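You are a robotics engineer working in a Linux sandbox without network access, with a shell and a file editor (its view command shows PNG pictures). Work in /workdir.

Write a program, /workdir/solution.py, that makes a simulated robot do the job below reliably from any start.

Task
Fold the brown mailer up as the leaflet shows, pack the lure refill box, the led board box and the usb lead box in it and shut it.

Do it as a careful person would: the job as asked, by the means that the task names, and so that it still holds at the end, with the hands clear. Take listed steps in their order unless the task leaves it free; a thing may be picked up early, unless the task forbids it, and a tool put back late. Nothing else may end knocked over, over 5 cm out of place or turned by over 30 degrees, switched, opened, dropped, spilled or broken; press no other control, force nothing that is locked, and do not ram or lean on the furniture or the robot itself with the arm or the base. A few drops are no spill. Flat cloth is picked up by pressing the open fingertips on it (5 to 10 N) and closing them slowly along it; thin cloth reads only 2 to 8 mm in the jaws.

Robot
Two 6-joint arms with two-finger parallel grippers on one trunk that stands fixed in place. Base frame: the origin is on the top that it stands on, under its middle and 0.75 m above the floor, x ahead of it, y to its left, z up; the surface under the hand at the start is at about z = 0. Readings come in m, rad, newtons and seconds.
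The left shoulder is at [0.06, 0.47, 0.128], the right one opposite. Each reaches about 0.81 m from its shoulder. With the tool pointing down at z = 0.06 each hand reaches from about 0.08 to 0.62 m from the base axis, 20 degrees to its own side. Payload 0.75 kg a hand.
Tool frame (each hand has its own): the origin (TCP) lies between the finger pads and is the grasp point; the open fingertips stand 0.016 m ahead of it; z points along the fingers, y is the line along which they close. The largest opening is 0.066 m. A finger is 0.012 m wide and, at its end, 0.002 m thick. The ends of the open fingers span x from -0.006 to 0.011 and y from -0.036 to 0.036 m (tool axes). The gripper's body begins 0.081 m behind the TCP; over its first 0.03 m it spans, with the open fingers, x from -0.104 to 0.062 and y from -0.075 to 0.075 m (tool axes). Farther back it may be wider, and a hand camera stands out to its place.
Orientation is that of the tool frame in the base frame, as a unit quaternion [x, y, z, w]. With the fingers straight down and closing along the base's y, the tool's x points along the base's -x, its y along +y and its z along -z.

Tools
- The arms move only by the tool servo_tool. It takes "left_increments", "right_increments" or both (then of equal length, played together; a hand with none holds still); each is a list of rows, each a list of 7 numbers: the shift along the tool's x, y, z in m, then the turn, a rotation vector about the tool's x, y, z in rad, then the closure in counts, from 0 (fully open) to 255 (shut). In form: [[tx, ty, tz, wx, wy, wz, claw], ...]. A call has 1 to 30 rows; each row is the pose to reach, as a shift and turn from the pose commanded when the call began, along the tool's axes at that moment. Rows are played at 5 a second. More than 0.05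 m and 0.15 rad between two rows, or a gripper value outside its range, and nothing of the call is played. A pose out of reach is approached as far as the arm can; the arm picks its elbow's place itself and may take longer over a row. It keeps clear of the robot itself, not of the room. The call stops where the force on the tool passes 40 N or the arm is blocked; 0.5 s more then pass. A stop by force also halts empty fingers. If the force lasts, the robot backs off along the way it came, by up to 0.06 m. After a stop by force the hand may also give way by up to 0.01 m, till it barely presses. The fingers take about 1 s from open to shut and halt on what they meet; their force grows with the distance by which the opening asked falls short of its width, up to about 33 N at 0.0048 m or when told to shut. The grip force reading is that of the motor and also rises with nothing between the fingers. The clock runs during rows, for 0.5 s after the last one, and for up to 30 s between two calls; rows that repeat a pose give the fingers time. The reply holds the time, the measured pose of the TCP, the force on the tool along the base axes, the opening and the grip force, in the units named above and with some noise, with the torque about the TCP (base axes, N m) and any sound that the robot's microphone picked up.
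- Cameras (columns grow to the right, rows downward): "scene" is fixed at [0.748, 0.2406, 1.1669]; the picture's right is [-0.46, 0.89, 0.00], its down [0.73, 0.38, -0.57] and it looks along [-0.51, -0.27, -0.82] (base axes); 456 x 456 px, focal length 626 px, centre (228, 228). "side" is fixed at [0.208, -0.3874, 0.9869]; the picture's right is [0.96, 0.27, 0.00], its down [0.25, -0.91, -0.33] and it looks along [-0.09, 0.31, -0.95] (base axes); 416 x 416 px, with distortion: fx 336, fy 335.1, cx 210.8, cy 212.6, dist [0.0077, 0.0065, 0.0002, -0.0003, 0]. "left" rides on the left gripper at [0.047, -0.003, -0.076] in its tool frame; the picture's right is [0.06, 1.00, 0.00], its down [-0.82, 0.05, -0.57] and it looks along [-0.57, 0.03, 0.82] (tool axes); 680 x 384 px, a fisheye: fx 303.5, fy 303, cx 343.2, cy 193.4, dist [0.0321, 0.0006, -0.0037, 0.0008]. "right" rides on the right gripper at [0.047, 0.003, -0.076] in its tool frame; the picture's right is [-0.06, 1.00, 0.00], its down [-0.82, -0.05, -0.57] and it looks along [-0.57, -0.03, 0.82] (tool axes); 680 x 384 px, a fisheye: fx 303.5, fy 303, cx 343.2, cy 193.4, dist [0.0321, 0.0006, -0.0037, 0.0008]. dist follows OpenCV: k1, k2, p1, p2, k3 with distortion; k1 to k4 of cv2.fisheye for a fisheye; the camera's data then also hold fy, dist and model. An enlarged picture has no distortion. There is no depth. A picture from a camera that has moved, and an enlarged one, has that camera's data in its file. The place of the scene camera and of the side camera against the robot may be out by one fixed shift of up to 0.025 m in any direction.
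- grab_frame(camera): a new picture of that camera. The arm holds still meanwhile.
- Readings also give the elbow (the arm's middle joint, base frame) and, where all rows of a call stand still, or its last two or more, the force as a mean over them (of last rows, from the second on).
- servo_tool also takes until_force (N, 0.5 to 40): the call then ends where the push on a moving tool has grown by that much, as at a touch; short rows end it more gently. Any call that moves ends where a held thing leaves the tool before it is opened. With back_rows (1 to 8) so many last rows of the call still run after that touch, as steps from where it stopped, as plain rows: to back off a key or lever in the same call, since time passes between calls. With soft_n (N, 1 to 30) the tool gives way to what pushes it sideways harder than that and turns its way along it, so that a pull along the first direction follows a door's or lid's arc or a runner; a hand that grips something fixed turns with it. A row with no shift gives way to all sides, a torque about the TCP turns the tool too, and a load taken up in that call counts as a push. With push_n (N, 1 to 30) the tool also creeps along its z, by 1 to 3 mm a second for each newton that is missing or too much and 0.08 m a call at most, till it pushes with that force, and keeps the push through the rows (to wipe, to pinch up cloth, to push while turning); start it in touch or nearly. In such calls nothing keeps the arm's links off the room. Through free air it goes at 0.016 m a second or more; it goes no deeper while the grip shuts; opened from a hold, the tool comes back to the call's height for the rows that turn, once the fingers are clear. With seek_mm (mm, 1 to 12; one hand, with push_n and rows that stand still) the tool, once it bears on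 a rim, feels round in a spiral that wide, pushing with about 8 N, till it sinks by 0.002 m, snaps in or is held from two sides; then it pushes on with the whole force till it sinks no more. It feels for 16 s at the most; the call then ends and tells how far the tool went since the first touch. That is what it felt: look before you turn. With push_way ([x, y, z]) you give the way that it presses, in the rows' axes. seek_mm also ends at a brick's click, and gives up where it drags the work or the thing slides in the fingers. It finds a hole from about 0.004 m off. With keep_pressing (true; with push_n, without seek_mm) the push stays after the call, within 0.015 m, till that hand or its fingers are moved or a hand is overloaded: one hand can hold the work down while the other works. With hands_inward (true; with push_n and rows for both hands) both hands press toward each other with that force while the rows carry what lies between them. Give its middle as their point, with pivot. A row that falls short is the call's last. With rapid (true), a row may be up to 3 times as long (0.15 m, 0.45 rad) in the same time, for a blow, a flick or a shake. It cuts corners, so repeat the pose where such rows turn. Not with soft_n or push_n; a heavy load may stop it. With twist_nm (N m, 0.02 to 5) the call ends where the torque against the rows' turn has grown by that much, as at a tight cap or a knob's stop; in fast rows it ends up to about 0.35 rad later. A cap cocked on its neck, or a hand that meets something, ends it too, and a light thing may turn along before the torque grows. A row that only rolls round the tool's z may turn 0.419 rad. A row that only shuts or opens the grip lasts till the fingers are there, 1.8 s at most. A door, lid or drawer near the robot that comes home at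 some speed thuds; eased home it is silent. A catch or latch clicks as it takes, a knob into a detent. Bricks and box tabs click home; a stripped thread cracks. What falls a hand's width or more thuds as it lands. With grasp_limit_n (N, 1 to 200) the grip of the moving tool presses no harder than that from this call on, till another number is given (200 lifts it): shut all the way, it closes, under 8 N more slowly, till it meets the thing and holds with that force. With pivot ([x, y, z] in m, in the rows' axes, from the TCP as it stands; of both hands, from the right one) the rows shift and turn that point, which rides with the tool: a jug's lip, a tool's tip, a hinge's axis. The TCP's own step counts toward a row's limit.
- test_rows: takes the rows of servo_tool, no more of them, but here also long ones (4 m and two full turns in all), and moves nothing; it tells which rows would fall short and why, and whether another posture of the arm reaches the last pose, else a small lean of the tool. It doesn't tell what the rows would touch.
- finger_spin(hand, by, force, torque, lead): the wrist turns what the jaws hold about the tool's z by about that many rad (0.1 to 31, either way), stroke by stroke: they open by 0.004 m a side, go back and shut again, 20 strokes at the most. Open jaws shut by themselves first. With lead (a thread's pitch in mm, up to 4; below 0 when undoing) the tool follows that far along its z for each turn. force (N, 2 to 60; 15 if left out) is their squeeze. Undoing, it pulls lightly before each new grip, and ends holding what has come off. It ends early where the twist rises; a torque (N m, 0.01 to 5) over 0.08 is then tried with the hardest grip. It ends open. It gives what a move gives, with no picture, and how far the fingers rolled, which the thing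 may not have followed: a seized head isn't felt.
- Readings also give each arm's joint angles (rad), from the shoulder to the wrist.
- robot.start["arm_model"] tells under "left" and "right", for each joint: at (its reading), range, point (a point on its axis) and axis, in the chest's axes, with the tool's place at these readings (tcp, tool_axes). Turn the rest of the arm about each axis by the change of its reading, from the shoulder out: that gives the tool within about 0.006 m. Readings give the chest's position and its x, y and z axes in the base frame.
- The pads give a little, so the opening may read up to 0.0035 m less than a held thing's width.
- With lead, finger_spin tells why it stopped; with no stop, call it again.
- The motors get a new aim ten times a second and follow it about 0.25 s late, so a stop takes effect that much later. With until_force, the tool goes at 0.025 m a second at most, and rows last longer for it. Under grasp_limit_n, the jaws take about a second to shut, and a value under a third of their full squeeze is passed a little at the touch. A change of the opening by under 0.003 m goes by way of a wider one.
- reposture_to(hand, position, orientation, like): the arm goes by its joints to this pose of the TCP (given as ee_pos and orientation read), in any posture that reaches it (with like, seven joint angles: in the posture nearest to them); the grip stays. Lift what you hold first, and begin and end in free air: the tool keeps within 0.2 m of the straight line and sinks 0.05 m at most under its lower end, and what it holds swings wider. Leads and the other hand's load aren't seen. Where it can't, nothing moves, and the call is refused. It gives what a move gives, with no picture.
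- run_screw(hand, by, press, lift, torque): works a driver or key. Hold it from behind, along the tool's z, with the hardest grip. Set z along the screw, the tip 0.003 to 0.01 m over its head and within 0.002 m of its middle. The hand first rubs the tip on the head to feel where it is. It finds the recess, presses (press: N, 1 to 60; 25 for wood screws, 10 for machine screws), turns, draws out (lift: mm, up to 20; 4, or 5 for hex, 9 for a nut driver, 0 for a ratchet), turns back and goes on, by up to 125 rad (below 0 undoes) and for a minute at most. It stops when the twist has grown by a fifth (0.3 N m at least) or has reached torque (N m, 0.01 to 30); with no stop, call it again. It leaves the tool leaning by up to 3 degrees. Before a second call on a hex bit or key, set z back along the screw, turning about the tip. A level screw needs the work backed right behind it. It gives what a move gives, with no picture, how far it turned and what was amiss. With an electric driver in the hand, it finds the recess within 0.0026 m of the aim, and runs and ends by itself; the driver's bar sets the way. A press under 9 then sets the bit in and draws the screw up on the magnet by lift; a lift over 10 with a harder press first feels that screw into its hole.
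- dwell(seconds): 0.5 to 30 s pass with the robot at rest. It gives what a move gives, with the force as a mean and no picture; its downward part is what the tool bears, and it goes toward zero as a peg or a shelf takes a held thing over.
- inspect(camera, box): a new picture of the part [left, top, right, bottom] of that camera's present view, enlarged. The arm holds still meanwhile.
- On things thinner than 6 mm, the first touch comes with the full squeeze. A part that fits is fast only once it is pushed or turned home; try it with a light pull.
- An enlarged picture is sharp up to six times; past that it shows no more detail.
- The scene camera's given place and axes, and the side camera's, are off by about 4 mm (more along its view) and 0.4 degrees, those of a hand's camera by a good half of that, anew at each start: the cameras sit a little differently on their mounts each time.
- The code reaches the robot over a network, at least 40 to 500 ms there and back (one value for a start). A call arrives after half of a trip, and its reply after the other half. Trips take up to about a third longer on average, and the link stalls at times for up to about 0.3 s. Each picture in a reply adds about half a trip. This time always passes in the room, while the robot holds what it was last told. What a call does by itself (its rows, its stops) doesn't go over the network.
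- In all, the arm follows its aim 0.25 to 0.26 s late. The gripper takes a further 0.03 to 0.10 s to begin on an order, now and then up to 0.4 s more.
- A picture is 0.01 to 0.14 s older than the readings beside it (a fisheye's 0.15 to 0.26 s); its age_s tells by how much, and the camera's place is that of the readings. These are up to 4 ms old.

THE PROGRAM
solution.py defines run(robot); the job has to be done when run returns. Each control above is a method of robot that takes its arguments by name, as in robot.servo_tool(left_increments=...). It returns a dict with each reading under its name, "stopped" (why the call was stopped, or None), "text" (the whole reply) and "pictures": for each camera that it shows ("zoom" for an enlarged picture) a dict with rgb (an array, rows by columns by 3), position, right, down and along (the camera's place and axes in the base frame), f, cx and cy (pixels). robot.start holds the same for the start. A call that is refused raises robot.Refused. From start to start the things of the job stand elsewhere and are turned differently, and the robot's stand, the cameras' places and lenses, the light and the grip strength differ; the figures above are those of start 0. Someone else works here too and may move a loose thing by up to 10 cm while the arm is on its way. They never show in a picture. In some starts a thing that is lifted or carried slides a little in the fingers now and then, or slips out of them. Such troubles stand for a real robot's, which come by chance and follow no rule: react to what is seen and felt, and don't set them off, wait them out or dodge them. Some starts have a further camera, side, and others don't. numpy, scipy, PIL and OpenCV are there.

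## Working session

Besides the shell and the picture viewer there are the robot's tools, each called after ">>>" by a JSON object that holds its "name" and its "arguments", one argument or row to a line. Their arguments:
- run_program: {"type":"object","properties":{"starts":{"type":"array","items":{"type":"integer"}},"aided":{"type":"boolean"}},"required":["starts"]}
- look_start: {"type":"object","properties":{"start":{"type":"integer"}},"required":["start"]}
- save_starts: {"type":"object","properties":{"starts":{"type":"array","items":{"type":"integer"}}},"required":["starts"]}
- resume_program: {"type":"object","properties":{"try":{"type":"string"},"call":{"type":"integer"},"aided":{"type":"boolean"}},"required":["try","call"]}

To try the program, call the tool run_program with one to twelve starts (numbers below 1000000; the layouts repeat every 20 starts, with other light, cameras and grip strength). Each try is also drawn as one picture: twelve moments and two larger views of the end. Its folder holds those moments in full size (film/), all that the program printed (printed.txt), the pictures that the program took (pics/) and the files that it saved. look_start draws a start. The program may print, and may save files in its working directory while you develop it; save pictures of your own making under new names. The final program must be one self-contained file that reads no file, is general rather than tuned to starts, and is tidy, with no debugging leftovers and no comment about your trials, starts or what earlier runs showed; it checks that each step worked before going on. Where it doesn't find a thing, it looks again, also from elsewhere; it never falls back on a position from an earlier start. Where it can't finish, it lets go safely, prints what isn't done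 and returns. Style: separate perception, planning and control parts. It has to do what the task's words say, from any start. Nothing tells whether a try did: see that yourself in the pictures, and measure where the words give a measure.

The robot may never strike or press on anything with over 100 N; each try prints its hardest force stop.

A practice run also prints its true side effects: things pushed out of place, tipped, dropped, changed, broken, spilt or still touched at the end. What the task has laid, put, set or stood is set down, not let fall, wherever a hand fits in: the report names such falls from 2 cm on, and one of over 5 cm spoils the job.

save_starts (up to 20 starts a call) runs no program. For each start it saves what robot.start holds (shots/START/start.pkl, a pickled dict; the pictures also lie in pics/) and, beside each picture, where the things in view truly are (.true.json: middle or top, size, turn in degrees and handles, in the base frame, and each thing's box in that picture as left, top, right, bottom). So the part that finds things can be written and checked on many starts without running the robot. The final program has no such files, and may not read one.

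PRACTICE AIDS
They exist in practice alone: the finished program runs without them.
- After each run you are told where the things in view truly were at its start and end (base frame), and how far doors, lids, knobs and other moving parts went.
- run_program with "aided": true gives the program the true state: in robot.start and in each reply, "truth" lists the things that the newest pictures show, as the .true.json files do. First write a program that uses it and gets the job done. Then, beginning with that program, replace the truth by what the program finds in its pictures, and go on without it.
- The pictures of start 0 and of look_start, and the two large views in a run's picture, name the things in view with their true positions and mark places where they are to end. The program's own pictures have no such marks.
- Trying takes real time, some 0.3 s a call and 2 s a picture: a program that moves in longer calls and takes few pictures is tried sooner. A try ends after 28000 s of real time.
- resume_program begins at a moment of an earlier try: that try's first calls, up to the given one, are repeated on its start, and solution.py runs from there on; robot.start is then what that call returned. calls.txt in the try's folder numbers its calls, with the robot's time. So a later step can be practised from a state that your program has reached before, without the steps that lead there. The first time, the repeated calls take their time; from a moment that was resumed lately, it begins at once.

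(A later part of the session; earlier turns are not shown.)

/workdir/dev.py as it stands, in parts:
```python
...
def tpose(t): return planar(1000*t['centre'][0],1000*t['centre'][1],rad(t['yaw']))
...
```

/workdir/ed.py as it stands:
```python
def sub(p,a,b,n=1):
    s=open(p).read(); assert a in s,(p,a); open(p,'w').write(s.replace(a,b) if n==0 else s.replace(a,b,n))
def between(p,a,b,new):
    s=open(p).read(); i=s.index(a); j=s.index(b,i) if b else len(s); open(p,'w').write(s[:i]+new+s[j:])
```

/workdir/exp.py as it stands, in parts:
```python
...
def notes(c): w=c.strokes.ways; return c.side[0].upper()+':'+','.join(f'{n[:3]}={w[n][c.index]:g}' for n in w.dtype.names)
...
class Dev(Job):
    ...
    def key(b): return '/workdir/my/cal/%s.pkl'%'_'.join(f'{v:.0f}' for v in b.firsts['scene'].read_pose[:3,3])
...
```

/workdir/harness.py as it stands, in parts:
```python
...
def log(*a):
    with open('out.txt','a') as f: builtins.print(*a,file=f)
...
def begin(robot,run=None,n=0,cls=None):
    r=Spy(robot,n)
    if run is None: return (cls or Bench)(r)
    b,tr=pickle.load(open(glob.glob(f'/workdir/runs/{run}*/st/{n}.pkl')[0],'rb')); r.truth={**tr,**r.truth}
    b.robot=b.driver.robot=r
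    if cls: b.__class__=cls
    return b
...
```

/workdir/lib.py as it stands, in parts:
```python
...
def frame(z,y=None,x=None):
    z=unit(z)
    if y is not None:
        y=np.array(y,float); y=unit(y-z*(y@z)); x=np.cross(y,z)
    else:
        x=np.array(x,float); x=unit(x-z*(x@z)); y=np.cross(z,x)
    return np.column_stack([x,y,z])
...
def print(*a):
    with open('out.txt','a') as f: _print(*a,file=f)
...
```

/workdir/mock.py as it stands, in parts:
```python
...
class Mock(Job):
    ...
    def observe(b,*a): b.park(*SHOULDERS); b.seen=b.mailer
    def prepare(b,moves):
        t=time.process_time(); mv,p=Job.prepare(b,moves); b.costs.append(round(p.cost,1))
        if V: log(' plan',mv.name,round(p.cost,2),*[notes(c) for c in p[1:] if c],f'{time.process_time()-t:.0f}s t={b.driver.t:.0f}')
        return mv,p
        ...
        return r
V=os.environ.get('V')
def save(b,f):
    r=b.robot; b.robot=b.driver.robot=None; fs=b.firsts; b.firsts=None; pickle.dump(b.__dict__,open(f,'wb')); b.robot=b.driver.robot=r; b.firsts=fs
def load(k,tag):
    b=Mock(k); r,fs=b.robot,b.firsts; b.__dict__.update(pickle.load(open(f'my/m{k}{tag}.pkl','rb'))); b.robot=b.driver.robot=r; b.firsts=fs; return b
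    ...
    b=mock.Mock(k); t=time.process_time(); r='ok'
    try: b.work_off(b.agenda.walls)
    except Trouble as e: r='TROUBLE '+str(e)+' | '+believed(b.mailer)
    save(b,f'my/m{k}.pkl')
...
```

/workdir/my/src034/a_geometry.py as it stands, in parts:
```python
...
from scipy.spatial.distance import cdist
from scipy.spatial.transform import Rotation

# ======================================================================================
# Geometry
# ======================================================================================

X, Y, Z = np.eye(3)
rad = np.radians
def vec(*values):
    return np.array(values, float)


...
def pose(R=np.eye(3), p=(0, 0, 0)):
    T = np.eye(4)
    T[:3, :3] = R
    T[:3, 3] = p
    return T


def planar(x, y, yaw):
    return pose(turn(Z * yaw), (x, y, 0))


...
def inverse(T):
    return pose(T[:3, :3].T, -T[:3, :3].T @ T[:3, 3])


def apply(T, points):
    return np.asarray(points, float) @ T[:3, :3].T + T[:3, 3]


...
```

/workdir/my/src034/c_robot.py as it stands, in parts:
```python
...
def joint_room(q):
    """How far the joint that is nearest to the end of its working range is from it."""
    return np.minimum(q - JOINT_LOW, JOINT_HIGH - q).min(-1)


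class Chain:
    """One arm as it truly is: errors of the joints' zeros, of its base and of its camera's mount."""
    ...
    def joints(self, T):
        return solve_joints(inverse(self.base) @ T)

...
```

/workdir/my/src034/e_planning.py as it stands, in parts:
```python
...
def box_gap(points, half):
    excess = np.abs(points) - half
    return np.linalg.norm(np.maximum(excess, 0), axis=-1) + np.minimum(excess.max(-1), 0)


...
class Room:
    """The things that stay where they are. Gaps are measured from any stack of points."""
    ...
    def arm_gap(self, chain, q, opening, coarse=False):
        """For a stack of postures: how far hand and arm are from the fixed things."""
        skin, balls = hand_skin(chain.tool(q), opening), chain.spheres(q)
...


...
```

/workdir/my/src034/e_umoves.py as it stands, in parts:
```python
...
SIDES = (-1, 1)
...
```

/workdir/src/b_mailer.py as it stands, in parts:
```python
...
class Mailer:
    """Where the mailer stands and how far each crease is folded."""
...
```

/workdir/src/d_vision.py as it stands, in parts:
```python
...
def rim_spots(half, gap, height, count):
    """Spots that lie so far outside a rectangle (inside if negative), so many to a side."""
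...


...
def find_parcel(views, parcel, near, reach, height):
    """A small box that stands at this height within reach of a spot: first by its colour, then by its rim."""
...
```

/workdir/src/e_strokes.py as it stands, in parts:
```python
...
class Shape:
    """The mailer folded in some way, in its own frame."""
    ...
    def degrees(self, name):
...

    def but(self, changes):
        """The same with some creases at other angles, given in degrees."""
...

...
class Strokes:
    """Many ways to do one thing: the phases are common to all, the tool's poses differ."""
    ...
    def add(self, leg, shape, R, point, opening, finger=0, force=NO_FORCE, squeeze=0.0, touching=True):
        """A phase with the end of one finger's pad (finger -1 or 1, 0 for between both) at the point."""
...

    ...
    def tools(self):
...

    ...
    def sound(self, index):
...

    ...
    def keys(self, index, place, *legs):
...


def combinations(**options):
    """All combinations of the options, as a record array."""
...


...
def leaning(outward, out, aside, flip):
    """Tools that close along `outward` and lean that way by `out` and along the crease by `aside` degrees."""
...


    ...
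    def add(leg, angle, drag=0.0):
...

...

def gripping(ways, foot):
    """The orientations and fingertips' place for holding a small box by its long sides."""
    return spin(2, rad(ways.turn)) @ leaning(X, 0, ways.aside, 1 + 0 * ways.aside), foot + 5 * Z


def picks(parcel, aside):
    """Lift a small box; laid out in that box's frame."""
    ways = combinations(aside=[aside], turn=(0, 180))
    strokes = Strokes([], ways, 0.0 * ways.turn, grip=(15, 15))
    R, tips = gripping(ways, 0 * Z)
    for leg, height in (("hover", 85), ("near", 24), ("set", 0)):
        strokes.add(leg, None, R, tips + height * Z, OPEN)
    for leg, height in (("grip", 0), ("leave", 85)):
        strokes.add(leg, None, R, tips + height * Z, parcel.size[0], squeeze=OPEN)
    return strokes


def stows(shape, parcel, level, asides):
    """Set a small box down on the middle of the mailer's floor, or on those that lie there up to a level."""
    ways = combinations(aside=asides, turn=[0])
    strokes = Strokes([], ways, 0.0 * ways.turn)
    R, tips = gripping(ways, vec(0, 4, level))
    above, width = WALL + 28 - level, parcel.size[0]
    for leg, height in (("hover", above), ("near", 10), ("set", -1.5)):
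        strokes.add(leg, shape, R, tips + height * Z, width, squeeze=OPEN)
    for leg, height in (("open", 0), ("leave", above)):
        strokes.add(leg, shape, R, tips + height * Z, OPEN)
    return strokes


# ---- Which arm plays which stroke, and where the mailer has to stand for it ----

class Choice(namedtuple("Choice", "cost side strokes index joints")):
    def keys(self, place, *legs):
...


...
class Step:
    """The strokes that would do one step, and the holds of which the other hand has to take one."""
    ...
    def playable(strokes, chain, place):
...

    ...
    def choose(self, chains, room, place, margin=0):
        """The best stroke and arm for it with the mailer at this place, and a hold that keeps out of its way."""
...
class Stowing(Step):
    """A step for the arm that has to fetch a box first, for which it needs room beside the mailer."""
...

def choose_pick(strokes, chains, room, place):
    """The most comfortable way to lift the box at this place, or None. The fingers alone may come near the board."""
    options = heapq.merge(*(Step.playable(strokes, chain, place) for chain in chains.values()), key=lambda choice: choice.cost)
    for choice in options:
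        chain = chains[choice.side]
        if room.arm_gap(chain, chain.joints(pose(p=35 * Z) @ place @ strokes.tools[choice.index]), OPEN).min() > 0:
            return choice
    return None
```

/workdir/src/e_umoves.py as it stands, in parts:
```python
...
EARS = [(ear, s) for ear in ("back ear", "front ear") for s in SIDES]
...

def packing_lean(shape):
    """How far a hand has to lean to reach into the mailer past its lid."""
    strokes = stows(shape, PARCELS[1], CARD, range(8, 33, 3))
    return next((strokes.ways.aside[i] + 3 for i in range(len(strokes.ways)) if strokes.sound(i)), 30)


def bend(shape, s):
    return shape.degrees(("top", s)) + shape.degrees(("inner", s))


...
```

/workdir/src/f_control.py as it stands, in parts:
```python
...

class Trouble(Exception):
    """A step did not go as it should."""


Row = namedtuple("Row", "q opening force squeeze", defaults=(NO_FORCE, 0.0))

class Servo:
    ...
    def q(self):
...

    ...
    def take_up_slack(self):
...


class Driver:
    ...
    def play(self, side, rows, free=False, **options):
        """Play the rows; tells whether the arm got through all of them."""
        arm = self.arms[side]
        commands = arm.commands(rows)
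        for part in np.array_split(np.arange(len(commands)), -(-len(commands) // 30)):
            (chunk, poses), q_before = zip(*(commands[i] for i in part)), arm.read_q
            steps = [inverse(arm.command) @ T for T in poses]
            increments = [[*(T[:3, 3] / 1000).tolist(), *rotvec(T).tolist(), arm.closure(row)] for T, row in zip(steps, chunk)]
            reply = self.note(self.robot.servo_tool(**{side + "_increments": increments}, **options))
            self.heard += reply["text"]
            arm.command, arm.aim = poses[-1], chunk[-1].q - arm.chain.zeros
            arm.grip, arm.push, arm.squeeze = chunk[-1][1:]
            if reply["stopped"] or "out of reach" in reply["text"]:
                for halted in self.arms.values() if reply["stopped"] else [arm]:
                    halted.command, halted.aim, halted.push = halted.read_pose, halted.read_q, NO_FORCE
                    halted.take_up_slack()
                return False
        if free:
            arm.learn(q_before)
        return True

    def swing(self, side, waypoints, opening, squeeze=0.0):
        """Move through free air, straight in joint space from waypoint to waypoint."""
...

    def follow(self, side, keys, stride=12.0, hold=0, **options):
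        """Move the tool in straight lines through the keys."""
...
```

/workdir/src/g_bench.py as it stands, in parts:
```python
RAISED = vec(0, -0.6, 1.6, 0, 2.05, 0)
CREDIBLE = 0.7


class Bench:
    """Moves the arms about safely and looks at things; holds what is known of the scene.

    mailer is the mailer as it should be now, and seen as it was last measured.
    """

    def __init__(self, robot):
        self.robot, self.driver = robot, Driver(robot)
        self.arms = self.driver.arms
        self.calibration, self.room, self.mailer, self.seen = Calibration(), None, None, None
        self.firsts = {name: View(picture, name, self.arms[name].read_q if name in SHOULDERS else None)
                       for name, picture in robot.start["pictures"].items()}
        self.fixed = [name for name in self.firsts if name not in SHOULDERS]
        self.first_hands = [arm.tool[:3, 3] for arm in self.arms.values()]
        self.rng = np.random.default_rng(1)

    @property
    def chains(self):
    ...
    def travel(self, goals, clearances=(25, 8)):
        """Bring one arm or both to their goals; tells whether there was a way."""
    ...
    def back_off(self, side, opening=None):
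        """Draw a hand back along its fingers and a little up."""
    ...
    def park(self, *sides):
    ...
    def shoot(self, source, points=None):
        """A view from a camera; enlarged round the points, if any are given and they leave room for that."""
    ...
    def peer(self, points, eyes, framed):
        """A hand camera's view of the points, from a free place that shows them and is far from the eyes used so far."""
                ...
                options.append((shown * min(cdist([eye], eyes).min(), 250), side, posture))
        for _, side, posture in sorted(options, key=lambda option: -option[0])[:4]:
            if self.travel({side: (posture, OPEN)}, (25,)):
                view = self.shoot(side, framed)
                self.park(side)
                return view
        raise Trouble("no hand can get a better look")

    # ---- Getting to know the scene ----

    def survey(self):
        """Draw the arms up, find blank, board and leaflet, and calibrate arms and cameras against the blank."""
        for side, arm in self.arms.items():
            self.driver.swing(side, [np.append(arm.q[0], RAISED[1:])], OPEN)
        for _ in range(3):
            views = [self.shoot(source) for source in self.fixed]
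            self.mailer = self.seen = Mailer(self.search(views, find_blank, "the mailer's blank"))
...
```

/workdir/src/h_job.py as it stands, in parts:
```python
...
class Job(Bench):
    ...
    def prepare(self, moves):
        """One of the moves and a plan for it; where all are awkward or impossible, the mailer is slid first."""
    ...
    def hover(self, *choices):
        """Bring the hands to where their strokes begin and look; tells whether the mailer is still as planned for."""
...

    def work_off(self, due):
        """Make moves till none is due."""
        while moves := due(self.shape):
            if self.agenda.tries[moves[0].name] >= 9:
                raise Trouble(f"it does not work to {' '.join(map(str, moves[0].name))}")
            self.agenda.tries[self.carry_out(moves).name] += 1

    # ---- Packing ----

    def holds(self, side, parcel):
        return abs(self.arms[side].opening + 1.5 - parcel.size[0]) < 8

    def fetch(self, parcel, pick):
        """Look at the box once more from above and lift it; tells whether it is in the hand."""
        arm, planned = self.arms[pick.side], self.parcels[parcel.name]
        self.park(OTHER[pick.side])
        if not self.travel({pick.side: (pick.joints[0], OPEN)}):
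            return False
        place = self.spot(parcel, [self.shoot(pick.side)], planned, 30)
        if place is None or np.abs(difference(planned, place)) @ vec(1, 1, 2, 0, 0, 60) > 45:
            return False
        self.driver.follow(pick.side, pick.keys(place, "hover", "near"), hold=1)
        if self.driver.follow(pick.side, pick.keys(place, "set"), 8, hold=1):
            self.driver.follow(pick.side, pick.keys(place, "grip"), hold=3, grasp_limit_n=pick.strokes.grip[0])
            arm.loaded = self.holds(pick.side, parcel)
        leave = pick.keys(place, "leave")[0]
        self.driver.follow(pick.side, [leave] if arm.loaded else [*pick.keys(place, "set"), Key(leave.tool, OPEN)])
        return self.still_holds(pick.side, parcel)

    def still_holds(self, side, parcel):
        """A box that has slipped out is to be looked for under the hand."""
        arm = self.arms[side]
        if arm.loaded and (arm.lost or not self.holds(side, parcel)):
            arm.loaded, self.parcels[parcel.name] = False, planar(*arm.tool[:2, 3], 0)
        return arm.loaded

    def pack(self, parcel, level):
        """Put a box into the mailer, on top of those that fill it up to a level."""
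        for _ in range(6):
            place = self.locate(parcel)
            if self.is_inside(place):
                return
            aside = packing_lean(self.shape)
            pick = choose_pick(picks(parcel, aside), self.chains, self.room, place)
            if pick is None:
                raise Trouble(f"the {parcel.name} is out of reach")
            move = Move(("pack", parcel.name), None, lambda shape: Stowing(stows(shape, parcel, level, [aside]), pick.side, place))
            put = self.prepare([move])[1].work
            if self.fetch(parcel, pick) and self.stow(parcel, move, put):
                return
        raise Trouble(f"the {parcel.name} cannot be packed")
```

```bash
cd /workdir; cat > /tmp/p5.py <<'EOF'
from ed import *
sub('src/f_control.py','''Row = namedtuple''','''class Slipped(Trouble):
    """What a hand carried has left it."""


Row = namedtuple''')
sub('src/f_control.py','''                    halted.take_up_slack()
                return False
''','''                    halted.take_up_slack()
            if arm.loaded and ("left the tool" in reply["text"] or arm.opening < 25):
                arm.loaded = False
                raise Slipped(f"a box has slipped out of the {side} hand")
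            if cut_short:
                return False
''')
sub('src/f_control.py','''            if reply["stopped"] or "out of reach" in reply["text"]:
''','''            if cut_short := reply["stopped"] or "out of reach" in reply["text"]:
''')
between('src/h_job.py','''    # ---- Packing ----''',None,'''    # ---- Packing ----

    def fetch(self, parcel, pick, planned):
        """Look at the box once more from above and lift it; gives where it stood, or None if it is not in the hand."""
        side, arm = pick.side, self.arms[pick.side]
        self.park(OTHER[side])
        if not self.travel({side: (pick.joints[0], OPEN)}):
            return None
        found = find_parcel([self.shoot(side)], parcel, planned, 24, self.support)
        place = min((found.place, found.place @ planar(0, 0, np.pi)), key=lambda place: np.abs(place - planned).sum())
        if found.score < SPOTTED or joint_room(arm.chain.joints(pick.keys(place, "set")[0].tool)) < -0.05:
            return None
        self.driver.follow(side, pick.keys(place, "hover", "near"), hold=1)
        if self.driver.follow(side, pick.keys(place, "set"), 8, hold=1):
            self.driver.follow(side, pick.keys(place, "grip"), hold=3, grasp_limit_n=pick.strokes.grip[0])
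            arm.loaded = abs(arm.opening + 1.5 - parcel.size[0]) < 8
        if not arm.loaded:
            self.back_off(side, OPEN)
            return None
        self.driver.follow(side, pick.keys(place, "leave"))
        return place

    def set_down(self, side, down, opened):
        self.driver.follow(side, down, 8, hold=1)
        self.arms[side].loaded = False
        self.driver.follow(side, opened, 14)

    def put_back(self, pick, place):
        if self.travel({pick.side: (pick.joints[0], OPEN)}):
            self.set_down(pick.side, pick.keys(place, "grip"), pick.keys(place, "set") + pick.keys(place, "hover"))

    def stow(self, step):
        """Carry the box that is in the hand to the mailer and set it down in it; tells whether that could be done."""
        for _ in range(3):
            plan = step.choose(self.chains, self.room, self.mailer.place)
            if plan and self.hover(plan.work):
                put, place = plan.work, self.mailer.place
                self.set_down(put.side, put.keys(place, "hover", "near", "set"), put.keys(place, "open", "leave"))
                return True
        return False

    def pack(self, parcel):
        """Put a box into the mailer, on top of those that are there."""
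        near = self.room.board
        for _ in range(6):
            near = self.locate(parcel, near)
            if self.is_inside(near):
                return
            aside = packing_lean(self.shape)
            pick = choose_pick(picks(parcel, aside), self.chains, self.room, near)
            if pick is None:
                raise Trouble(f"the {parcel.name} is out of reach")
            step = Stowing(stows(self.shape, parcel, self.level, [aside]), pick.side, near)
            self.prepare([Move(("pack", parcel.name), None, lambda shape: step)])
            try:
                place = self.fetch(parcel, pick, near)
                if place is not None:
                    if self.stow(step):
                        self.level += parcel.size[2]
                        return
                    self.put_back(pick, place)
            except Slipped:
                near = self.arms[pick.side].tool
                self.back_off(pick.side, OPEN)
        raise Trouble(f"the {parcel.name} cannot be packed")
''')
sub('src/g_bench.py','''        self.rng = np.random.default_rng(1)
''','''        self.level = CARD
        self.rng = np.random.default_rng(1)
''')
sub('src/g_bench.py','''and seen as it was last measured.''','''and seen as it was last measured; level is how high it is filled.''')
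sub('src/g_bench.py','''    # ---- Getting to know the scene ----''','''    def is_inside(self, places):
        return box_gap(apply(inverse(self.mailer.place), places[..., :3, 3])[..., :2], vec(OUTER_X, BACK_Y)) < 0

    def support(self, places):
        """The height of what a small box would stand on at these places."""
        on_board = box_gap(apply(inverse(self.room.board), places[..., :3, 3])[..., :2], BOARD_SIZE[:2] / 2) < 0
        return np.where(self.is_inside(places), self.level, BOARD_SIZE[2] * on_board)

    def locate(self, parcel, near):
        """The place of a small box; the search widens round a pose, with ever more views."""
        region = near[:3, 3] * vec(1, 1, 0) + rim_spots(vec(130, 130), 0, 20, 3)
        views = [self.shoot(source, region) for source in self.fixed]
        for attempt, reach in enumerate((130, 200, 200, 300, 300)):
            if attempt == 1:
                self.park(*SHOULDERS)
                views = [self.shoot(source) for source in self.firsts]
            elif attempt:
                views.append(self.peer(region, [view.pose[:3, 3] for view in views], None))
            found = find_parcel(views, parcel, near, reach, self.support)
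            if found.score > SPOTTED:
                return found.place
        raise Trouble(f"the {parcel.name} is not to be found")

    # ---- Getting to know the scene ----''')
sub('src/g_bench.py','CREDIBLE = 0.7\n','CREDIBLE, SPOTTED = 0.7, 0.4\n')
EOF
python3 /tmp/p5.py
cat > solution.py <<'EOF'
import sys; sys.path.insert(0,'/workdir')
from exp import *
ROOMS={**pickle.load(open('/workdir/my/rooms0.pkl','rb')),**pickle.load(open('/workdir/my/rooms1.pkl','rb'))}
@guarded
def run(robot):
    b=begin(robot,cls=Dev); out=[]
    for side,arm in b.arms.items(): b.driver.swing(side,[np.append(arm.q[0],RAISED[1:])],OPEN)
    V=[b.shoot(c) for c in b.fixed]; T=b.robot.truth
    b.mailer=b.seen=Mailer(tpose(T['brown mailer'])); board=tpose(T['spares board'])
    k=min(ROOMS,key=lambda k:np.linalg.norm(ROOMS[k][0][:2,3]-board[:2,3])); log('layout',k,xyt(board),xyt(ROOMS[k][0]))
    b.room=Room(b.mailer.place,board,ROOMS[k][1],b.first_hands)
    if os.path.exists(b.key()):
        b.calibration,_,_,S=pickle.load(open(b.key(),'rb'))
        for s,a in b.arms.items(): a.chain=Chain(s,b.calibration.errors[s]); a.bias,a.friction=S[s]
    b.park(*SHOULDERS)
    region=board[:3,3]+rim_spots(vec(130,130),0,20,3)
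    far=[b.shoot(c,region) for c in b.fixed]+[b.shoot(c) for c in SHOULDERS]; near={}
    for p in PARCELS:
        place=pose(p=12*Z)@tpose(T[p.name])@planar(0,0,np.pi/2)
        pick=choose_pick(picks(p,17),b.chains,b.room,place)
        log(p.name,pick and (pick.side,round(pick.cost,2)))
        if pick:
            b.park(OTHER[pick.side])
            if b.travel({pick.side:(pick.joints[0],OPEN)}): near[p.name]=b.shoot(pick.side)
    pickle.dump((far,near,dict(T),b.mailer),open('parcels.pkl','wb'))
EOF
cat > t6.py <<'EOF'
from t5 import *
for k in range(20):
    b=Mock(k); r=[]
    for p in PARCELS:
        if p.name not in b.T: r.append('?'); continue
        place=pose(p=12*Z)@tpose(b.T[p.name])@planar(0,0,np.pi/2)
        pick=choose_pick(picks(p,17),b.chains,b.room,place); r.append(pick and (pick.side[0],round(float(pick.cost),2)))
    print(k,xyt(b.room.board),r)
EOF
timeout 300 python3 t6.py
```

```text
0 [230.  95. 116.] [('l', 0.0), ('l', 0.0), ('r', 0.0)]
1 [407.  21.   6.] [('r', 0.0), ('l', 0.01), ('l', 0.0)]
2 [ 363. -331.   84.] [('r', 0.0), ('r', 0.0), ('r', 0.12)]
3 [ 272. -290.  -94.] [('r', 0.41), ('r', 0.0), ('r', 0.0)]
4 [298. 272.  40.] [('l', 0.0), ('l', 0.0), ('l', 0.95)]
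5 [391.  70. 170.] [('l', 0.11), ('l', 0.0), ('r', 0.0)]
6 [ 186.  156. -126.] [('l', 0.0), ('l', 0.0), ('l', 0.0)]
7 [228. 125. 131.] [('l', 0.0), ('l', 0.0), ('l', 0.0)]
8 [ 221. -322.  -91.] [('r', 1.24), ('r', 0.62), ('r', 0.0)]
9 [ 244. -313.   14.] [('r', 0.44), ('r', 0.16), ('r', 0.0)]
10 [151. 185.  25.] [('l', 0.0), ('l', 0.0), ('l', 1.07)]
11 [ 284. -311.  132.] [('r', 0.0), ('r', 0.32), ('r', 1.58)]
12 [  96. -238.  100.] [('r', 0.0), ('r', 0.22), ('r', 0.36)]
13 [ 220.  132. -109.] [('l', 0.0), ('l', 0.0), ('l', 0.0)]
14 [ 354. -230.   27.] [('r', 0.0), ('r', 0.0), ('r', 0.0)]
15 [ 409.   80. -137.] [('l', 0.0), ('l', 0.0), None]
16 [ 352. -344.  -86.] [('r', 0.51), ('r', 0.0), ('r', 0.0)]
17 [ 258. -232.  -71.] [('r', 0.34), ('r', 0.0), ('r', 0.0)]
18 [ 247.2 -289.6  109.8] [('r', 0.0), ('r', 0.18), ('r', 1.12)]
19 [ 137.9 -233.9  103.2] [('r', 0.0), ('r', 0.11), ('r', 0.54)]
```

```bash
cd /workdir; cat > /tmp/p6.py <<'EOF'
from ed import *
between('src/e_strokes.py','def picks(','def stows(','''def picks(parcel, asides):
    """Lift a small box; laid out in that box's frame."""
    ways = combinations(aside=asides, turn=(0, 180))
    strokes = Strokes([], ways, ways.aside / 30, grip=(15, 15))
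    R, tips = gripping(ways, 0 * Z)
    for leg, back in (("hover", 85), ("near", 24), ("set", 0)):
        strokes.add(leg, None, R, tips - back * R[..., 2], OPEN)
    for leg, back in (("grip", 0), ("leave", 85)):
        strokes.add(leg, None, R, tips - back * R[..., 2], parcel.size[0], squeeze=OPEN)
    return strokes


''')
between('src/e_umoves.py','def packing_lean(','def bend(','''def packing_leans(shape, parcel, level):
    """By how many degrees a hand may lean to reach into the mailer, past the lid and over the front wall."""
    strokes = stows(shape, parcel, level, range(5, 46, 3))
    leans = [strokes.ways.aside[i] for i in range(len(strokes.ways)) if strokes.sound(i)]
    return leans[1:-1] or leans


''')
sub('src/h_job.py','''            aside = packing_lean(self.shape)
            pick = choose_pick(picks(parcel, aside), self.chains, self.room, near)
''','''            pick = choose_pick(picks(parcel, packing_leans(self.shape, parcel, self.level)), self.chains, self.room, near)
''')
sub('src/h_job.py','self.level, [aside])','self.level, [pick.strokes.ways.aside[pick.index]])')
sub('solution.py','picks(p,17)','picks(p,[17,23,29])')
EOF
python3 /tmp/p6.py
cat > t6.py <<'EOF'
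from t5 import *
F=dict.fromkeys(CREASES,0.0)
S=Shape(F).but({'front':90,'back':88,'lid':2,**{e:90 for e in EARS},**{(n,s):90 for n in('outer','top','inner') for s in SIDES}})
for lid in (-5,2,8,14): print(lid,[[int(a) for a in packing_leans(S.but({'lid':lid}),p,l)] for p,l in zip(PARCELS,(3,19,35))])
for k in (15,):
    b=Mock(k); r=[]
    for p in PARCELS:
        place=pose(p=12*Z)@tpose(b.T[p.name])@planar(0,0,np.pi/2)
        pick=choose_pick(picks(p,[17,23,29]),b.chains,b.room,place); r.append(pick and (notes(pick),round(float(pick.cost),2)))
    print(k,xyt(b.room.board),r,xyt(place),xyt(b.room.leaflet))
EOF
timeout 300 python3 t6.py
```

```text
-5 [[14, 17, 20], [11, 14, 17, 20, 23, 26], [11, 14, 17, 20, 23, 26, 29, 32, 35]]
2 [[17, 20], [17, 20, 23, 26], [17, 20, 23, 26, 29, 32, 35]]
8 [[20, 23], [23, 26], [23, 26, 29, 32, 35]]
14 [[], [29], [32, 35]]
15 [ 409.   80. -137.] [('L:asi=17,tur=0', 0.57), ('L:asi=17,tur=0', 0.57), None] [468.  16. -44.] [-189.3  192.8   49.3]
```

```bash
cd /workdir; cat > /tmp/p7.py <<'EOF'
from ed import *
between('src/e_strokes.py','def gripping(','# ---- Which arm plays','''GRASPS = combinations(aside=range(14, 39, 3), flip=(-1, 1))


def picks(parcel, grasps):
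    """Lift a small box by its long sides; laid out in that box's frame."""
    strokes = Strokes([], grasps, np.abs(grasps.aside - 20) / 20 + (grasps.flip < 0), grip=(15, 15))
    R, tips = leaning(X, 0, grasps.aside, grasps.flip), 5 * Z
    for leg, back in (("hover", 85), ("near", 24), ("set", 0)):
        strokes.add(leg, None, R, tips - back * R[..., 2], OPEN)
    for leg, back in (("grip", 0), ("leave", 85)):
        strokes.add(leg, None, R, tips - back * R[..., 2], parcel.size[0], squeeze=OPEN)
    return strokes


def stows(shape, parcel, level, grasps):
    """Set a small box down in the middle of the mailer, which is filled up to a level. The lid may give way a little."""
    strokes = Strokes([], grasps, np.zeros(len(grasps)))
    R, tips = leaning(X, 0, grasps.aside, grasps.flip), vec(0, 6, level + 5)
    shape, above = shape.but({"lid": 83 - shape.degrees("back")}), WALL + 28 - level
    for leg, height in (("hover", above), ("near", 10), ("set", -1.5)):
        strokes.add(leg, shape, R, tips + height * Z, parcel.size[0], squeeze=OPEN)
    for leg, height in (("open", 0), ("leave", above)):
        strokes.add(leg, shape, R, tips + height * Z, OPEN)
    return strokes


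''')
between('src/e_umoves.py','def packing_leans(','def bend(','''def packing(shape, parcel, level, place, chains, room):
    """The most comfortable way to lift the box at this place, that place (which may be turned about), and the step to stow it."""
    trial = stows(shape, parcel, level, GRASPS)
    strokes = picks(parcel, GRASPS[[trial.sound(i) for i in range(len(GRASPS))]])
    options = [(pick, turned) for turned in (place, place @ planar(0, 0, np.pi))
               for chain in chains.values() for pick in Step.playable(strokes, chain, turned)]
    for pick, turned in sorted(options, key=lambda option: option[0].cost):
        chain = chains[pick.side]
        if room.arm_gap(chain, chain.joints(pose(p=35 * Z) @ turned @ strokes.tools[pick.index]), OPEN).min() > 0:
            return pick, turned, Stowing(stows(shape, parcel, level, strokes.ways[[pick.index]]), pick.side, place)
    raise Trouble(f"the {parcel.name} is out of reach")


''')
between('src/e_strokes.py','\n\ndef choose_pick(',None,'')
between('src/h_job.py','            pick = choose_pick(','            self.prepare([Move','''            pick, near, step = packing(self.shape, parcel, self.level, near, self.chains, self.room)
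''')
between('src/f_control.py','class Trouble(','class Slipped','')
sub('src/a_geometry.py','''from scipy.spatial.transform import Rotation
''','''from scipy.spatial.transform import Rotation


class Trouble(Exception):
    """A step did not go as it should."""

''')
sub('solution.py','''pick=choose_pick(picks(p,[17,23,29]),b.chains,b.room,place)''','''pick=packing(S0,p,35,place,b.chains,b.room)[0]''')
sub('solution.py','@guarded',"S0=Shape(dict.fromkeys(CREASES,0.0)).but({'front':90,'back':88,'lid':2,**{e:90 for e in EARS},**{(n,s):90 for n in('outer','top','inner') for s in SIDES}})\n@guarded")
EOF
python3 /tmp/p7.py
cat > t6.py <<'EOF'
from t5 import *
F=dict.fromkeys(CREASES,0.0)
S=Shape(F).but({'front':90,'back':88,'lid':2,**{e:90 for e in EARS},**{(n,s):90 for n in('outer','top','inner') for s in SIDES}})
for p,l in zip(PARCELS,(3,19,35)):
    t=stows(S,p,l,GRASPS); print([tuple(int(v) for v in GRASPS[i]) for i in range(len(GRASPS)) if t.sound(i)])
for k in (15,8,11):
    b=Mock(k); r=[]
    for p,l in zip(PARCELS,(3,19,35)):
        place=pose(p=12*Z)@tpose(b.T[p.name])@planar(0,0,np.pi/2)
        pick=packing(S,p,l,place,b.chains,b.room)[0]; r.append(pick and (notes(pick),round(float(pick.cost),2)))
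    print(k,xyt(b.room.board),r,xyt(place),xyt(b.room.leaflet))
EOF
timeout 300 python3 t6.py
```

```text
[(14, 1), (17, 1), (20, 1), (23, 1), (26, 1)]
[(26, -1), (29, -1), (32, -1), (14, 1), (17, 1), (20, 1), (23, 1), (26, 1), (29, 1)]
[(26, -1), (29, -1), (32, -1), (35, -1), (38, -1), (14, 1), (17, 1), (20, 1), (23, 1), (26, 1), (29, 1), (32, 1), (35, 1), (38, 1)]
15 [ 409.   80. -137.] [('L:asi=20,fli=1', 0.0), ('L:asi=20,fli=1', 0.0), ('R:asi=26,fli=-1', 1.34)] [468.  16. -44.] [-189.3  192.8   49.3]
8 [ 221. -322.  -91.] [('R:asi=20,fli=1', 1.08), ('R:asi=20,fli=1', 0.52), ('R:asi=20,fli=1', 0.0)] [ 309. -322.    3.] [641.5 -41.  -96.4]
11 [ 284. -311.  132.] [('R:asi=20,fli=1', 0.0), ('R:asi=20,fli=1', 0.29), ('R:asi=20,fli=1', 1.49)] [ 218. -370. -135.] [637.   26.7 -93.2]
```

```bash
cd /workdir; cat > /tmp/p8.py <<'EOF'
from ed import *
sub('mock.py','''    def prepare(b,moves):''','''    def locate(b,p,near):
        if p.name in b.T: return pose(p=12*Z)@tpose(b.T[p.name])@planar(0,0,np.pi/2)
        return pose(p=12*Z)@b.room.board@planar(0,88*(PARCELS.index(p)-1),np.pi/2)
    def shoot(b,*a): return None
    def prepare(b,moves):''')
sub('mock.py',"V=os.environ.get('V')","V=os.environ.get('V')\ndef fake_finder(): dev.find_parcel=lambda views,parcel,near,*a: Found(1,near)")
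sub('mock.py','''    try: b.work_off(b.agenda.walls)
''','''    fake_finder()
    try:
        b.work_off(b.agenda.walls); save(b,f'my/m{k}w.pkl'); b.costs.append(f'|{b.slid}|')
        for p in PARCELS: b.pack(p)
        b.costs.append(f'|{b.slid}|'); b.work_off(b.agenda.lid)
''')
EOF
python3 /tmp/p8.py; V=1 timeout 550 python3 mock.py 8
```

```text
 plan ('lift', 'front') 0.21 R:alo=62,asi=0,fli=1 1s t=6
 plan ('lift', 'front') 0.26 R:alo=62,asi=0,fli=1 0s t=24
 plan ('lift', 'front') 0.62 L:alo=30,asi=16,fli=1 0s t=40
 plan ('overfold', 'front') 0.0 R:alo=0,asi=0,fli=1 0s t=67
 plan ('lift', 'back') 0.6 L:azi=180,lea=52,rol=225,fol=0 R:alo=-60,asi=0,fli=1 0s t=91
 plan ('overfold', 'back') 1.54 L:azi=165,lea=38,rol=45,fol=0 R:x=158,y=0,azi=300,lea=48,rol=225 1s t=124
 plan ('fold', ('back ear', -1)) 1.12 L:azi=165,lea=58,rol=270,fol=0.25 R:x=120,y=-25,azi=0,lea=0,rol=315 0s t=157
 plan ('fold', ('front ear', -1)) 0.48 L:azi=165,lea=12,rol=180,fol=0 R:x=120,y=-25,azi=0,lea=0,rol=315 0s t=187
 slide R:alo=40,asi=0,fli=1 [ 206.  -16. -109.] -> [226. -16.  41.] 16
 plan ('fold', ('back ear', 1)) 0.41 L:azi=30,lea=50,rol=270,fol=0.5 R:x=-60,y=-25,azi=0,lea=0,rol=270 5s t=234
 plan ('fold', ('front ear', 1)) 0.74 L:azi=15,lea=12,rol=0,fol=0 R:x=-120,y=-25,azi=150,lea=16,rol=135 0s t=265
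 plan ('roll', ('inner', 1)) 1.18 L:alo=0,asi=0,fli=1 R:alo=60,asi=12,fli=1 0s t=291
 slide R:alo=40,asi=30,fli=-1 [226. -16.  41.] -> [306.  44. 101.] 7
 plan ('roll', ('inner', -1)) 0.55 R:alo=-12,asi=0,fli=-1 L:alo=-45,asi=-12,fli=-1 4s t=358
 slide L:alo=-40,asi=0,fli=1 [306.  44. 101.] -> [266.   4.  71.] 4
 plan ('pack', 'lure refill box') 0.0 R:asi=20,fli=1 5s t=421
 plan ('pack', 'led board box') 0.0 R:asi=20,fli=1 0s t=449
 plan ('pack', 'usb lead box') 0.0 R:asi=20,fli=1 0s t=472
 slide L:alo=-40,asi=0,fli=1 [266.   4.  71.] -> [366.  24. 121.] 6
 plan ('fold', ('wing', -1)) 0.12 R:asi=30,swi=0,fli=1 L:alo=-60,asi=0,fli=1 5s t=514
 slide L:alo=-40,asi=0,fli=1 [366.  24. 121.] -> [346.  64.  51.] 8
 plan ('fold', ('wing', 1)) 0.11 L:asi=15,swi=0,fli=1 R:alo=46,asi=0,fli=-1 5s t=557
 plan ('fold', 'tuck') 0.96 R:alo=-40,asi=-30,fli=1 L:x=89,y=0,azi=0,lea=36,rol=0 0s t=588
 slide L:alo=-40,asi=0,fli=1 [346.  64.  51.] -> [366. 124. 111.] 7
 plan ('close', 'lid') 0.19 L:alo=0,asi=0,fli=1 R:x=0,lea=56,fli=-1 5s t=636
  no travel ['right', 'left'] ((25,),) 3
8 ok [366. 124. 111.] slides 6 sim 667 cpu 46 0.2 0.3 0.6 0.0 0.6 1.5 1.1 0.5 0.4 0.7 1.2 0.6 |2| 0.0 0.0 0.0 |3| 0.1 0.1 1.0 0.2
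```

```bash
cd /workdir; cp -r src my/src035a; (nohup nice -n 19 python3 mock.py 0 1 2 3 4 5 6 7 9 10 11 12 13 14 15 16 17 18 19 > my/a.txt 2>&1 &); sleep 2
```

```text
(no output)
```

>>> {"name": "run_program", "arguments": {
  "starts": [4,8,0,1,2,3,5,6,9,11,12,15],
  "aided": true
}}

```text
start 4: the program ran to its end; ended at 19 s after 15 calls; force stops 0; side effects: none; picture: runs/035_start4/film.png
truly, at the start (base frame, m): brown mailer middle [0.269, -0.15, 0.002], turned 112.0 degrees; lure refill box middle [0.355, 0.206, 0.02], turned 37.0 degrees; brown mailer inside top [0.265, -0.152, 0.003], turned 112.0 degrees; led board box middle [0.298, 0.272, 0.02], turned 40.0 degrees; usb lead box middle [0.241, 0.339, 0.021], turned 44.0 degrees; brown mailer front wall middle [0.35, -0.117, 0.002], turned to 0.0 degrees (shut 90.0, open 0.0); brown mailer right front ear middle [0.305, -0.011, 0.002], turned to -0.0 degrees (shut 90.0, open 0.0); brown mailer right outer wall middle [0.221, -0.035, 0.002], turned to -0.0 degrees (shut 90.0, open 0.0); brown mailer right wall top middle [0.208, -0.002, 0.002], turned to 0.0 degrees (shut 90.0, open 0.0); brown mailer left front ear middle [0.392, -0.224, 0.002], turned to -0.0 degrees (shut 90.0, open 0.0); brown mailer right inner wall middle [0.195, 0.029, 0.002], turned to 0.0 degrees (shut 90.0, open 0.0); brown mailer right back ear middle [0.145, -0.077, 0.002], turned to 0.0 degrees (shut 90.0, open 0.0); brown mailer back wall middle [0.187, -0.184, 0.002], turned to -0.0 degrees (shut 90.0, open 0.0); brown mailer left outer wall middle [0.316, -0.266, 0.002], turned to -0.0 degrees (shut 90.0, open 0.0); brown mailer left wall top middle [0.329, -0.298, 0.002], turned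 to 0.0 degrees (shut 90.0, open 0.0); spares board middle [0.298, 0.272, 0.006], turned 40.0 degrees
truly, at the end (base frame, m): brown mailer middle [0.269, -0.15, 0.002], turned 112.0 degrees; lure refill box middle [0.355, 0.206, 0.02], turned 37.0 degrees; brown mailer inside top [0.265, -0.152, 0.003], turned 112.0 degrees; led board box middle [0.298, 0.272, 0.02], turned 40.0 degrees; usb lead box middle [0.241, 0.339, 0.021], turned 44.0 degrees; spares board middle [0.298, 0.272, 0.006], turned 40.0 degrees; brown mailer right inner wall middle [0.195, 0.029, 0.002], turned to 0.0 degrees (shut 90.0, open 0.0); brown mailer left lid wing middle [0.147, -0.314, 0.002], turned to 0.0 degrees (shut 90.0, open 0.0); brown mailer right wall top middle [0.208, -0.002, 0.002], turned to 0.0 degrees (shut 90.0, open 0.0); brown mailer right front ear middle [0.305, -0.011, 0.002], turned to -0.0 degrees (shut 90.0, open 0.0); brown mailer left back ear middle [0.232, -0.289, 0.002], turned to 0.0 degrees (shut 90.0, open 0.0); brown mailer lid middle [0.107, -0.216, 0.002], turned to -0.0 degrees (shut 90.0, open 0.0); brown mailer tuck flap middle [0.031, -0.248, 0.002], turned to -0.0 degrees (shut 90.0, open 0.0); brown mailer back wall middle [0.187, -0.184, 0.002], turned to -0.0 degrees (shut 90.0, open 0.0); brown mailer right outer wall middle [0.221, -0.035, 0.002], turned to -0.0 degrees (shut 90.0, open 0.0); brown mailer left outer wall middle [0.316, -0.266, 0.002], turned to -0.0 degrees (shut 90.0, open 0.0)
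truly, parts that move: brown mailer front wall turns from 90 (shut) to 0 (open) degrees: 0 at the start, 0 to 0 on the way, 0 at the end; brown mailer right front ear turns from 90 (shut) to 0 (open) degrees: -0 at the start, -0 to -0 on the way, -0 at the end; brown mailer right outer wall turns from 90 (shut) to 0 (open) degrees: -0 at the start, -0 to -0 on the way, -0 at the end; brown mailer right wall top turns from 90 (shut) to 0 (open) degrees: 0 at the start, 0 to 0 on the way, 0 at the end; brown mailer left front ear turns from 90 (shut) to 0 (open) degrees: -0 at the start, -0 to -0 on the way, -0 at the end; brown mailer right inner wall turns from 90 (shut) to 0 (open) degrees: 0 at the start, 0 to 0 on the way, 0 at the end; brown mailer right back ear turns from 90 (shut) to 0 (open) degrees: 0 at the start, 0 to 0 on the way, 0 at the end; brown mailer back wall turns from 90 (shut) to 0 (open) degrees: -0 at the start, -0 to -0 on the way, -0 at the end

start 8: the program ran to its end; ended at 21 s after 16 calls; force stops 0; side effects: none; picture: runs/035_start8/film.png
truly, at the start (base frame, m): brown mailer middle [0.206, -0.016, 0.002], turned -109.0 degrees; lure refill box middle [0.133, -0.321, 0.02], turned -94.0 degrees; brown mailer inside top [0.21, -0.018, 0.003], turned -109.0 degrees; led board box middle [0.221, -0.322, 0.02], turned -91.0 degrees; usb lead box middle [0.309, -0.322, 0.021], turned -87.0 degrees; spares board middle [0.221, -0.322, 0.006], turned -91.0 degrees; brown mailer right lid wing middle [0.338, -0.172, 0.002], turned to 0.0 degrees (shut 90.0, open 0.0); brown mailer right back ear middle [0.251, -0.153, 0.002], turned to 0.0 degrees (shut 90.0, open 0.0); brown mailer right inner wall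 middle [0.143, -0.2, 0.002], turned to 0.0 degrees (shut 90.0, open 0.0); brown mailer left inner wall middle [0.269, 0.167, 0.002], turned to 0.0 degrees (shut 90.0, open 0.0); brown mailer right wall top middle [0.154, -0.168, 0.002], turned to 0.0 degrees (shut 90.0, open 0.0); brown mailer right outer wall middle [0.166, -0.135, 0.002], turned to -0.0 degrees (shut 90.0, open 0.0); brown mailer left wall top middle [0.258, 0.135, 0.002], turned to 0.0 degrees (shut 90.0, open 0.0); brown mailer lid middle [0.371, -0.073, 0.002], turned to -0.0 degrees (shut 90.0, open 0.0); brown mailer tuck flap middle [0.449, -0.099, 0.002], turned to -0.0 degrees (shut 90.0, open 0.0); brown mailer back wall middle [0.29, -0.045, 0.002], turned to -0.0 degrees (shut 90.0, open 0.0)
truly, at the end (base frame, m): brown mailer middle [0.206, -0.016, 0.002], turned -109.0 degrees; lure refill box middle [0.133, -0.321, 0.02], turned -94.0 degrees; brown mailer inside top [0.21, -0.018, 0.003], turned -109.0 degrees; led board box middle [0.221, -0.322, 0.02], turned -91.0 degrees; usb lead box middle [0.309, -0.322, 0.021], turned -87.0 degrees; spares board middle [0.221, -0.322, 0.006], turned -91.0 degrees; brown mailer right lid wing middle [0.338, -0.172, 0.002], turned to 0.0 degrees (shut 90.0, open 0.0); brown mailer right back ear middle [0.251, -0.153, 0.002], turned to 0.0 degrees (shut 90.0, open 0.0); brown mailer right inner wall middle [0.143, -0.2, 0.002], turned to 0.0 degrees (shut 90.0, open 0.0); brown mailer right wall top middle [0.154, -0.168, 0.002], turned to 0.0 degrees (shut 90.0, open 0.0); brown mailer right outer wall middle [0.166, -0.135, 0.002], turned to -0.0 degrees (shut 90.0, open 0.0); brown mailer lid middle [0.371, -0.073, 0.002], turned to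 -0.0 degrees (shut 90.0, open 0.0); brown mailer tuck flap middle [0.449, -0.099, 0.002], turned to -0.0 degrees (shut 90.0, open 0.0); brown mailer back wall middle [0.29, -0.045, 0.002], turned to -0.0 degrees (shut 90.0, open 0.0); brown mailer right front ear middle [0.087, -0.097, 0.002], turned to -0.0 degrees (shut 90.0, open 0.0); brown mailer left lid wing middle [0.405, 0.027, 0.002], turned to 0.0 degrees (shut 90.0, open 0.0)
truly, parts that move: brown mailer right lid wing turns from 90 (shut) to 0 (open) degrees: 0 at the start, 0 to 0 on the way, 0 at the end; brown mailer right back ear turns from 90 (shut) to 0 (open) degrees: 0 at the start, 0 to 0 on the way, 0 at the end; brown mailer right inner wall turns from 90 (shut) to 0 (open) degrees: 0 at the start, 0 to 0 on the way, 0 at the end; brown mailer left inner wall turns from 90 (shut) to 0 (open) degrees: 0 at the start, 0 to 0 on the way, 0 at the end; brown mailer right wall top turns from 90 (shut) to 0 (open) degrees: 0 at the start, 0 to 0 on the way, 0 at the end; brown mailer right outer wall turns from 90 (shut) to 0 (open) degrees: -0 at the start, -0 to -0 on the way, -0 at the end; brown mailer left wall top turns from 90 (shut) to 0 (open) degrees: 0 at the start, 0 to 0 on the way, 0 at the end; brown mailer lid turns from 90 (shut) to 0 (open) degrees: -0 at the start, -0 to -0 on the way, -0 at the end

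start 0: the program ran to its end; ended at 23 s after 17 calls; force stops 0; side effects: none; picture: runs/035_start0/film.png
truly, at the start (base frame, m): brown mailer middle [0.086, -0.189, 0.002], turned 33.0 degrees; lure refill box middle [0.309, 0.133, 0.02], turned 112.0 degrees; brown mailer inside top [0.084, -0.186, 0.003], turned 33.0 degrees; led board box middle [0.23, 0.095, 0.02], turned 116.0 degrees; usb lead box middle [0.151, 0.057, 0.021], turned 119.0 degrees; spares board middle [0.23, 0.095, 0.006], turned 116.0 degrees; brown mailer right inner wall middle [0.249, -0.083, 0.002], turned to 0.0 degrees (shut 90.0, open 0.0); brown mailer right wall top middle [0.22, -0.102, 0.002], turned to 0.0 degrees (shut 90.0, open 0.0); brown mailer right front ear middle [0.23, -0.199, 0.002], turned to -0.0 degrees (shut 90.0, open 0.0); brown mailer right outer wall middle [0.191, -0.121, 0.002], turned to -0.0 degrees (shut 90.0, open 0.0); brown mailer right back ear middle [0.135, -0.054, 0.002], turned to 0.0 degrees (shut 90.0, open 0.0); brown mailer right lid wing middle [0.079, 0.015, 0.002], turned to 0.0 degrees (shut 90.0, open 0.0); brown mailer front wall middle [0.134, -0.263, 0.002], turned to 0.0 degrees (shut 90.0, open 0.0); brown mailer back wall middle [0.038, -0.116, 0.002], turned to -0.0 degrees (shut 90.0, open 0.0); brown mailer left front ear middle [0.037, -0.325, 0.002], turned to -0.0 degrees (shut 90.0, open 0.0); brown mailer lid middle [-0.009, -0.043, 0.002], turned to -0.0 degrees (shut 90.0, open 0.0)
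truly, at the end (base frame, m): brown mailer middle [0.086, -0.189, 0.002], turned 33.0 degrees; lure refill box middle [0.309, 0.133, 0.02], turned 112.0 degrees; brown mailer inside top [0.084, -0.186, 0.003], turned 33.0 degrees; led board box middle [0.23, 0.095, 0.02], turned 116.0 degrees; usb lead box middle [0.151, 0.057, 0.021], turned 119.0 degrees; spares board middle [0.23, 0.095, 0.006], turned 116.0 degrees; brown mailer right back ear middle [0.135, -0.054, 0.002], turned to 0.0 degrees (shut 90.0, open 0.0); brown mailer right lid wing middle [0.079, 0.015, 0.002], turned to 0.0 degrees (shut 90.0, open 0.0); brown mailer right inner wall middle [0.249, -0.083, 0.002], turned to 0.0 degrees (shut 90.0, open 0.0); brown mailer right wall top middle [0.22, -0.102, 0.002], turned to 0.0 degrees (shut 90.0, open 0.0); brown mailer right outer wall middle [0.191, -0.121, 0.002], turned to -0.0 degrees (shut 90.0, open 0.0); brown mailer lid middle [-0.009, -0.043, 0.002], turned to -0.0 degrees (shut 90.0, open 0.0); brown mailer back wall middle [0.038, -0.116, 0.002], turned to -0.0 degrees (shut 90.0, open 0.0); brown mailer tuck flap middle [-0.055, 0.026, 0.002], turned to -0.0 degrees (shut 90.0, open 0.0); brown mailer right front ear middle [0.23, -0.199, 0.002], turned to -0.0 degrees (shut 90.0, open 0.0); brown mailer front wall middle [0.134, -0.263, 0.002], turned to 0.0 degrees (shut 90.0, open 0.0)
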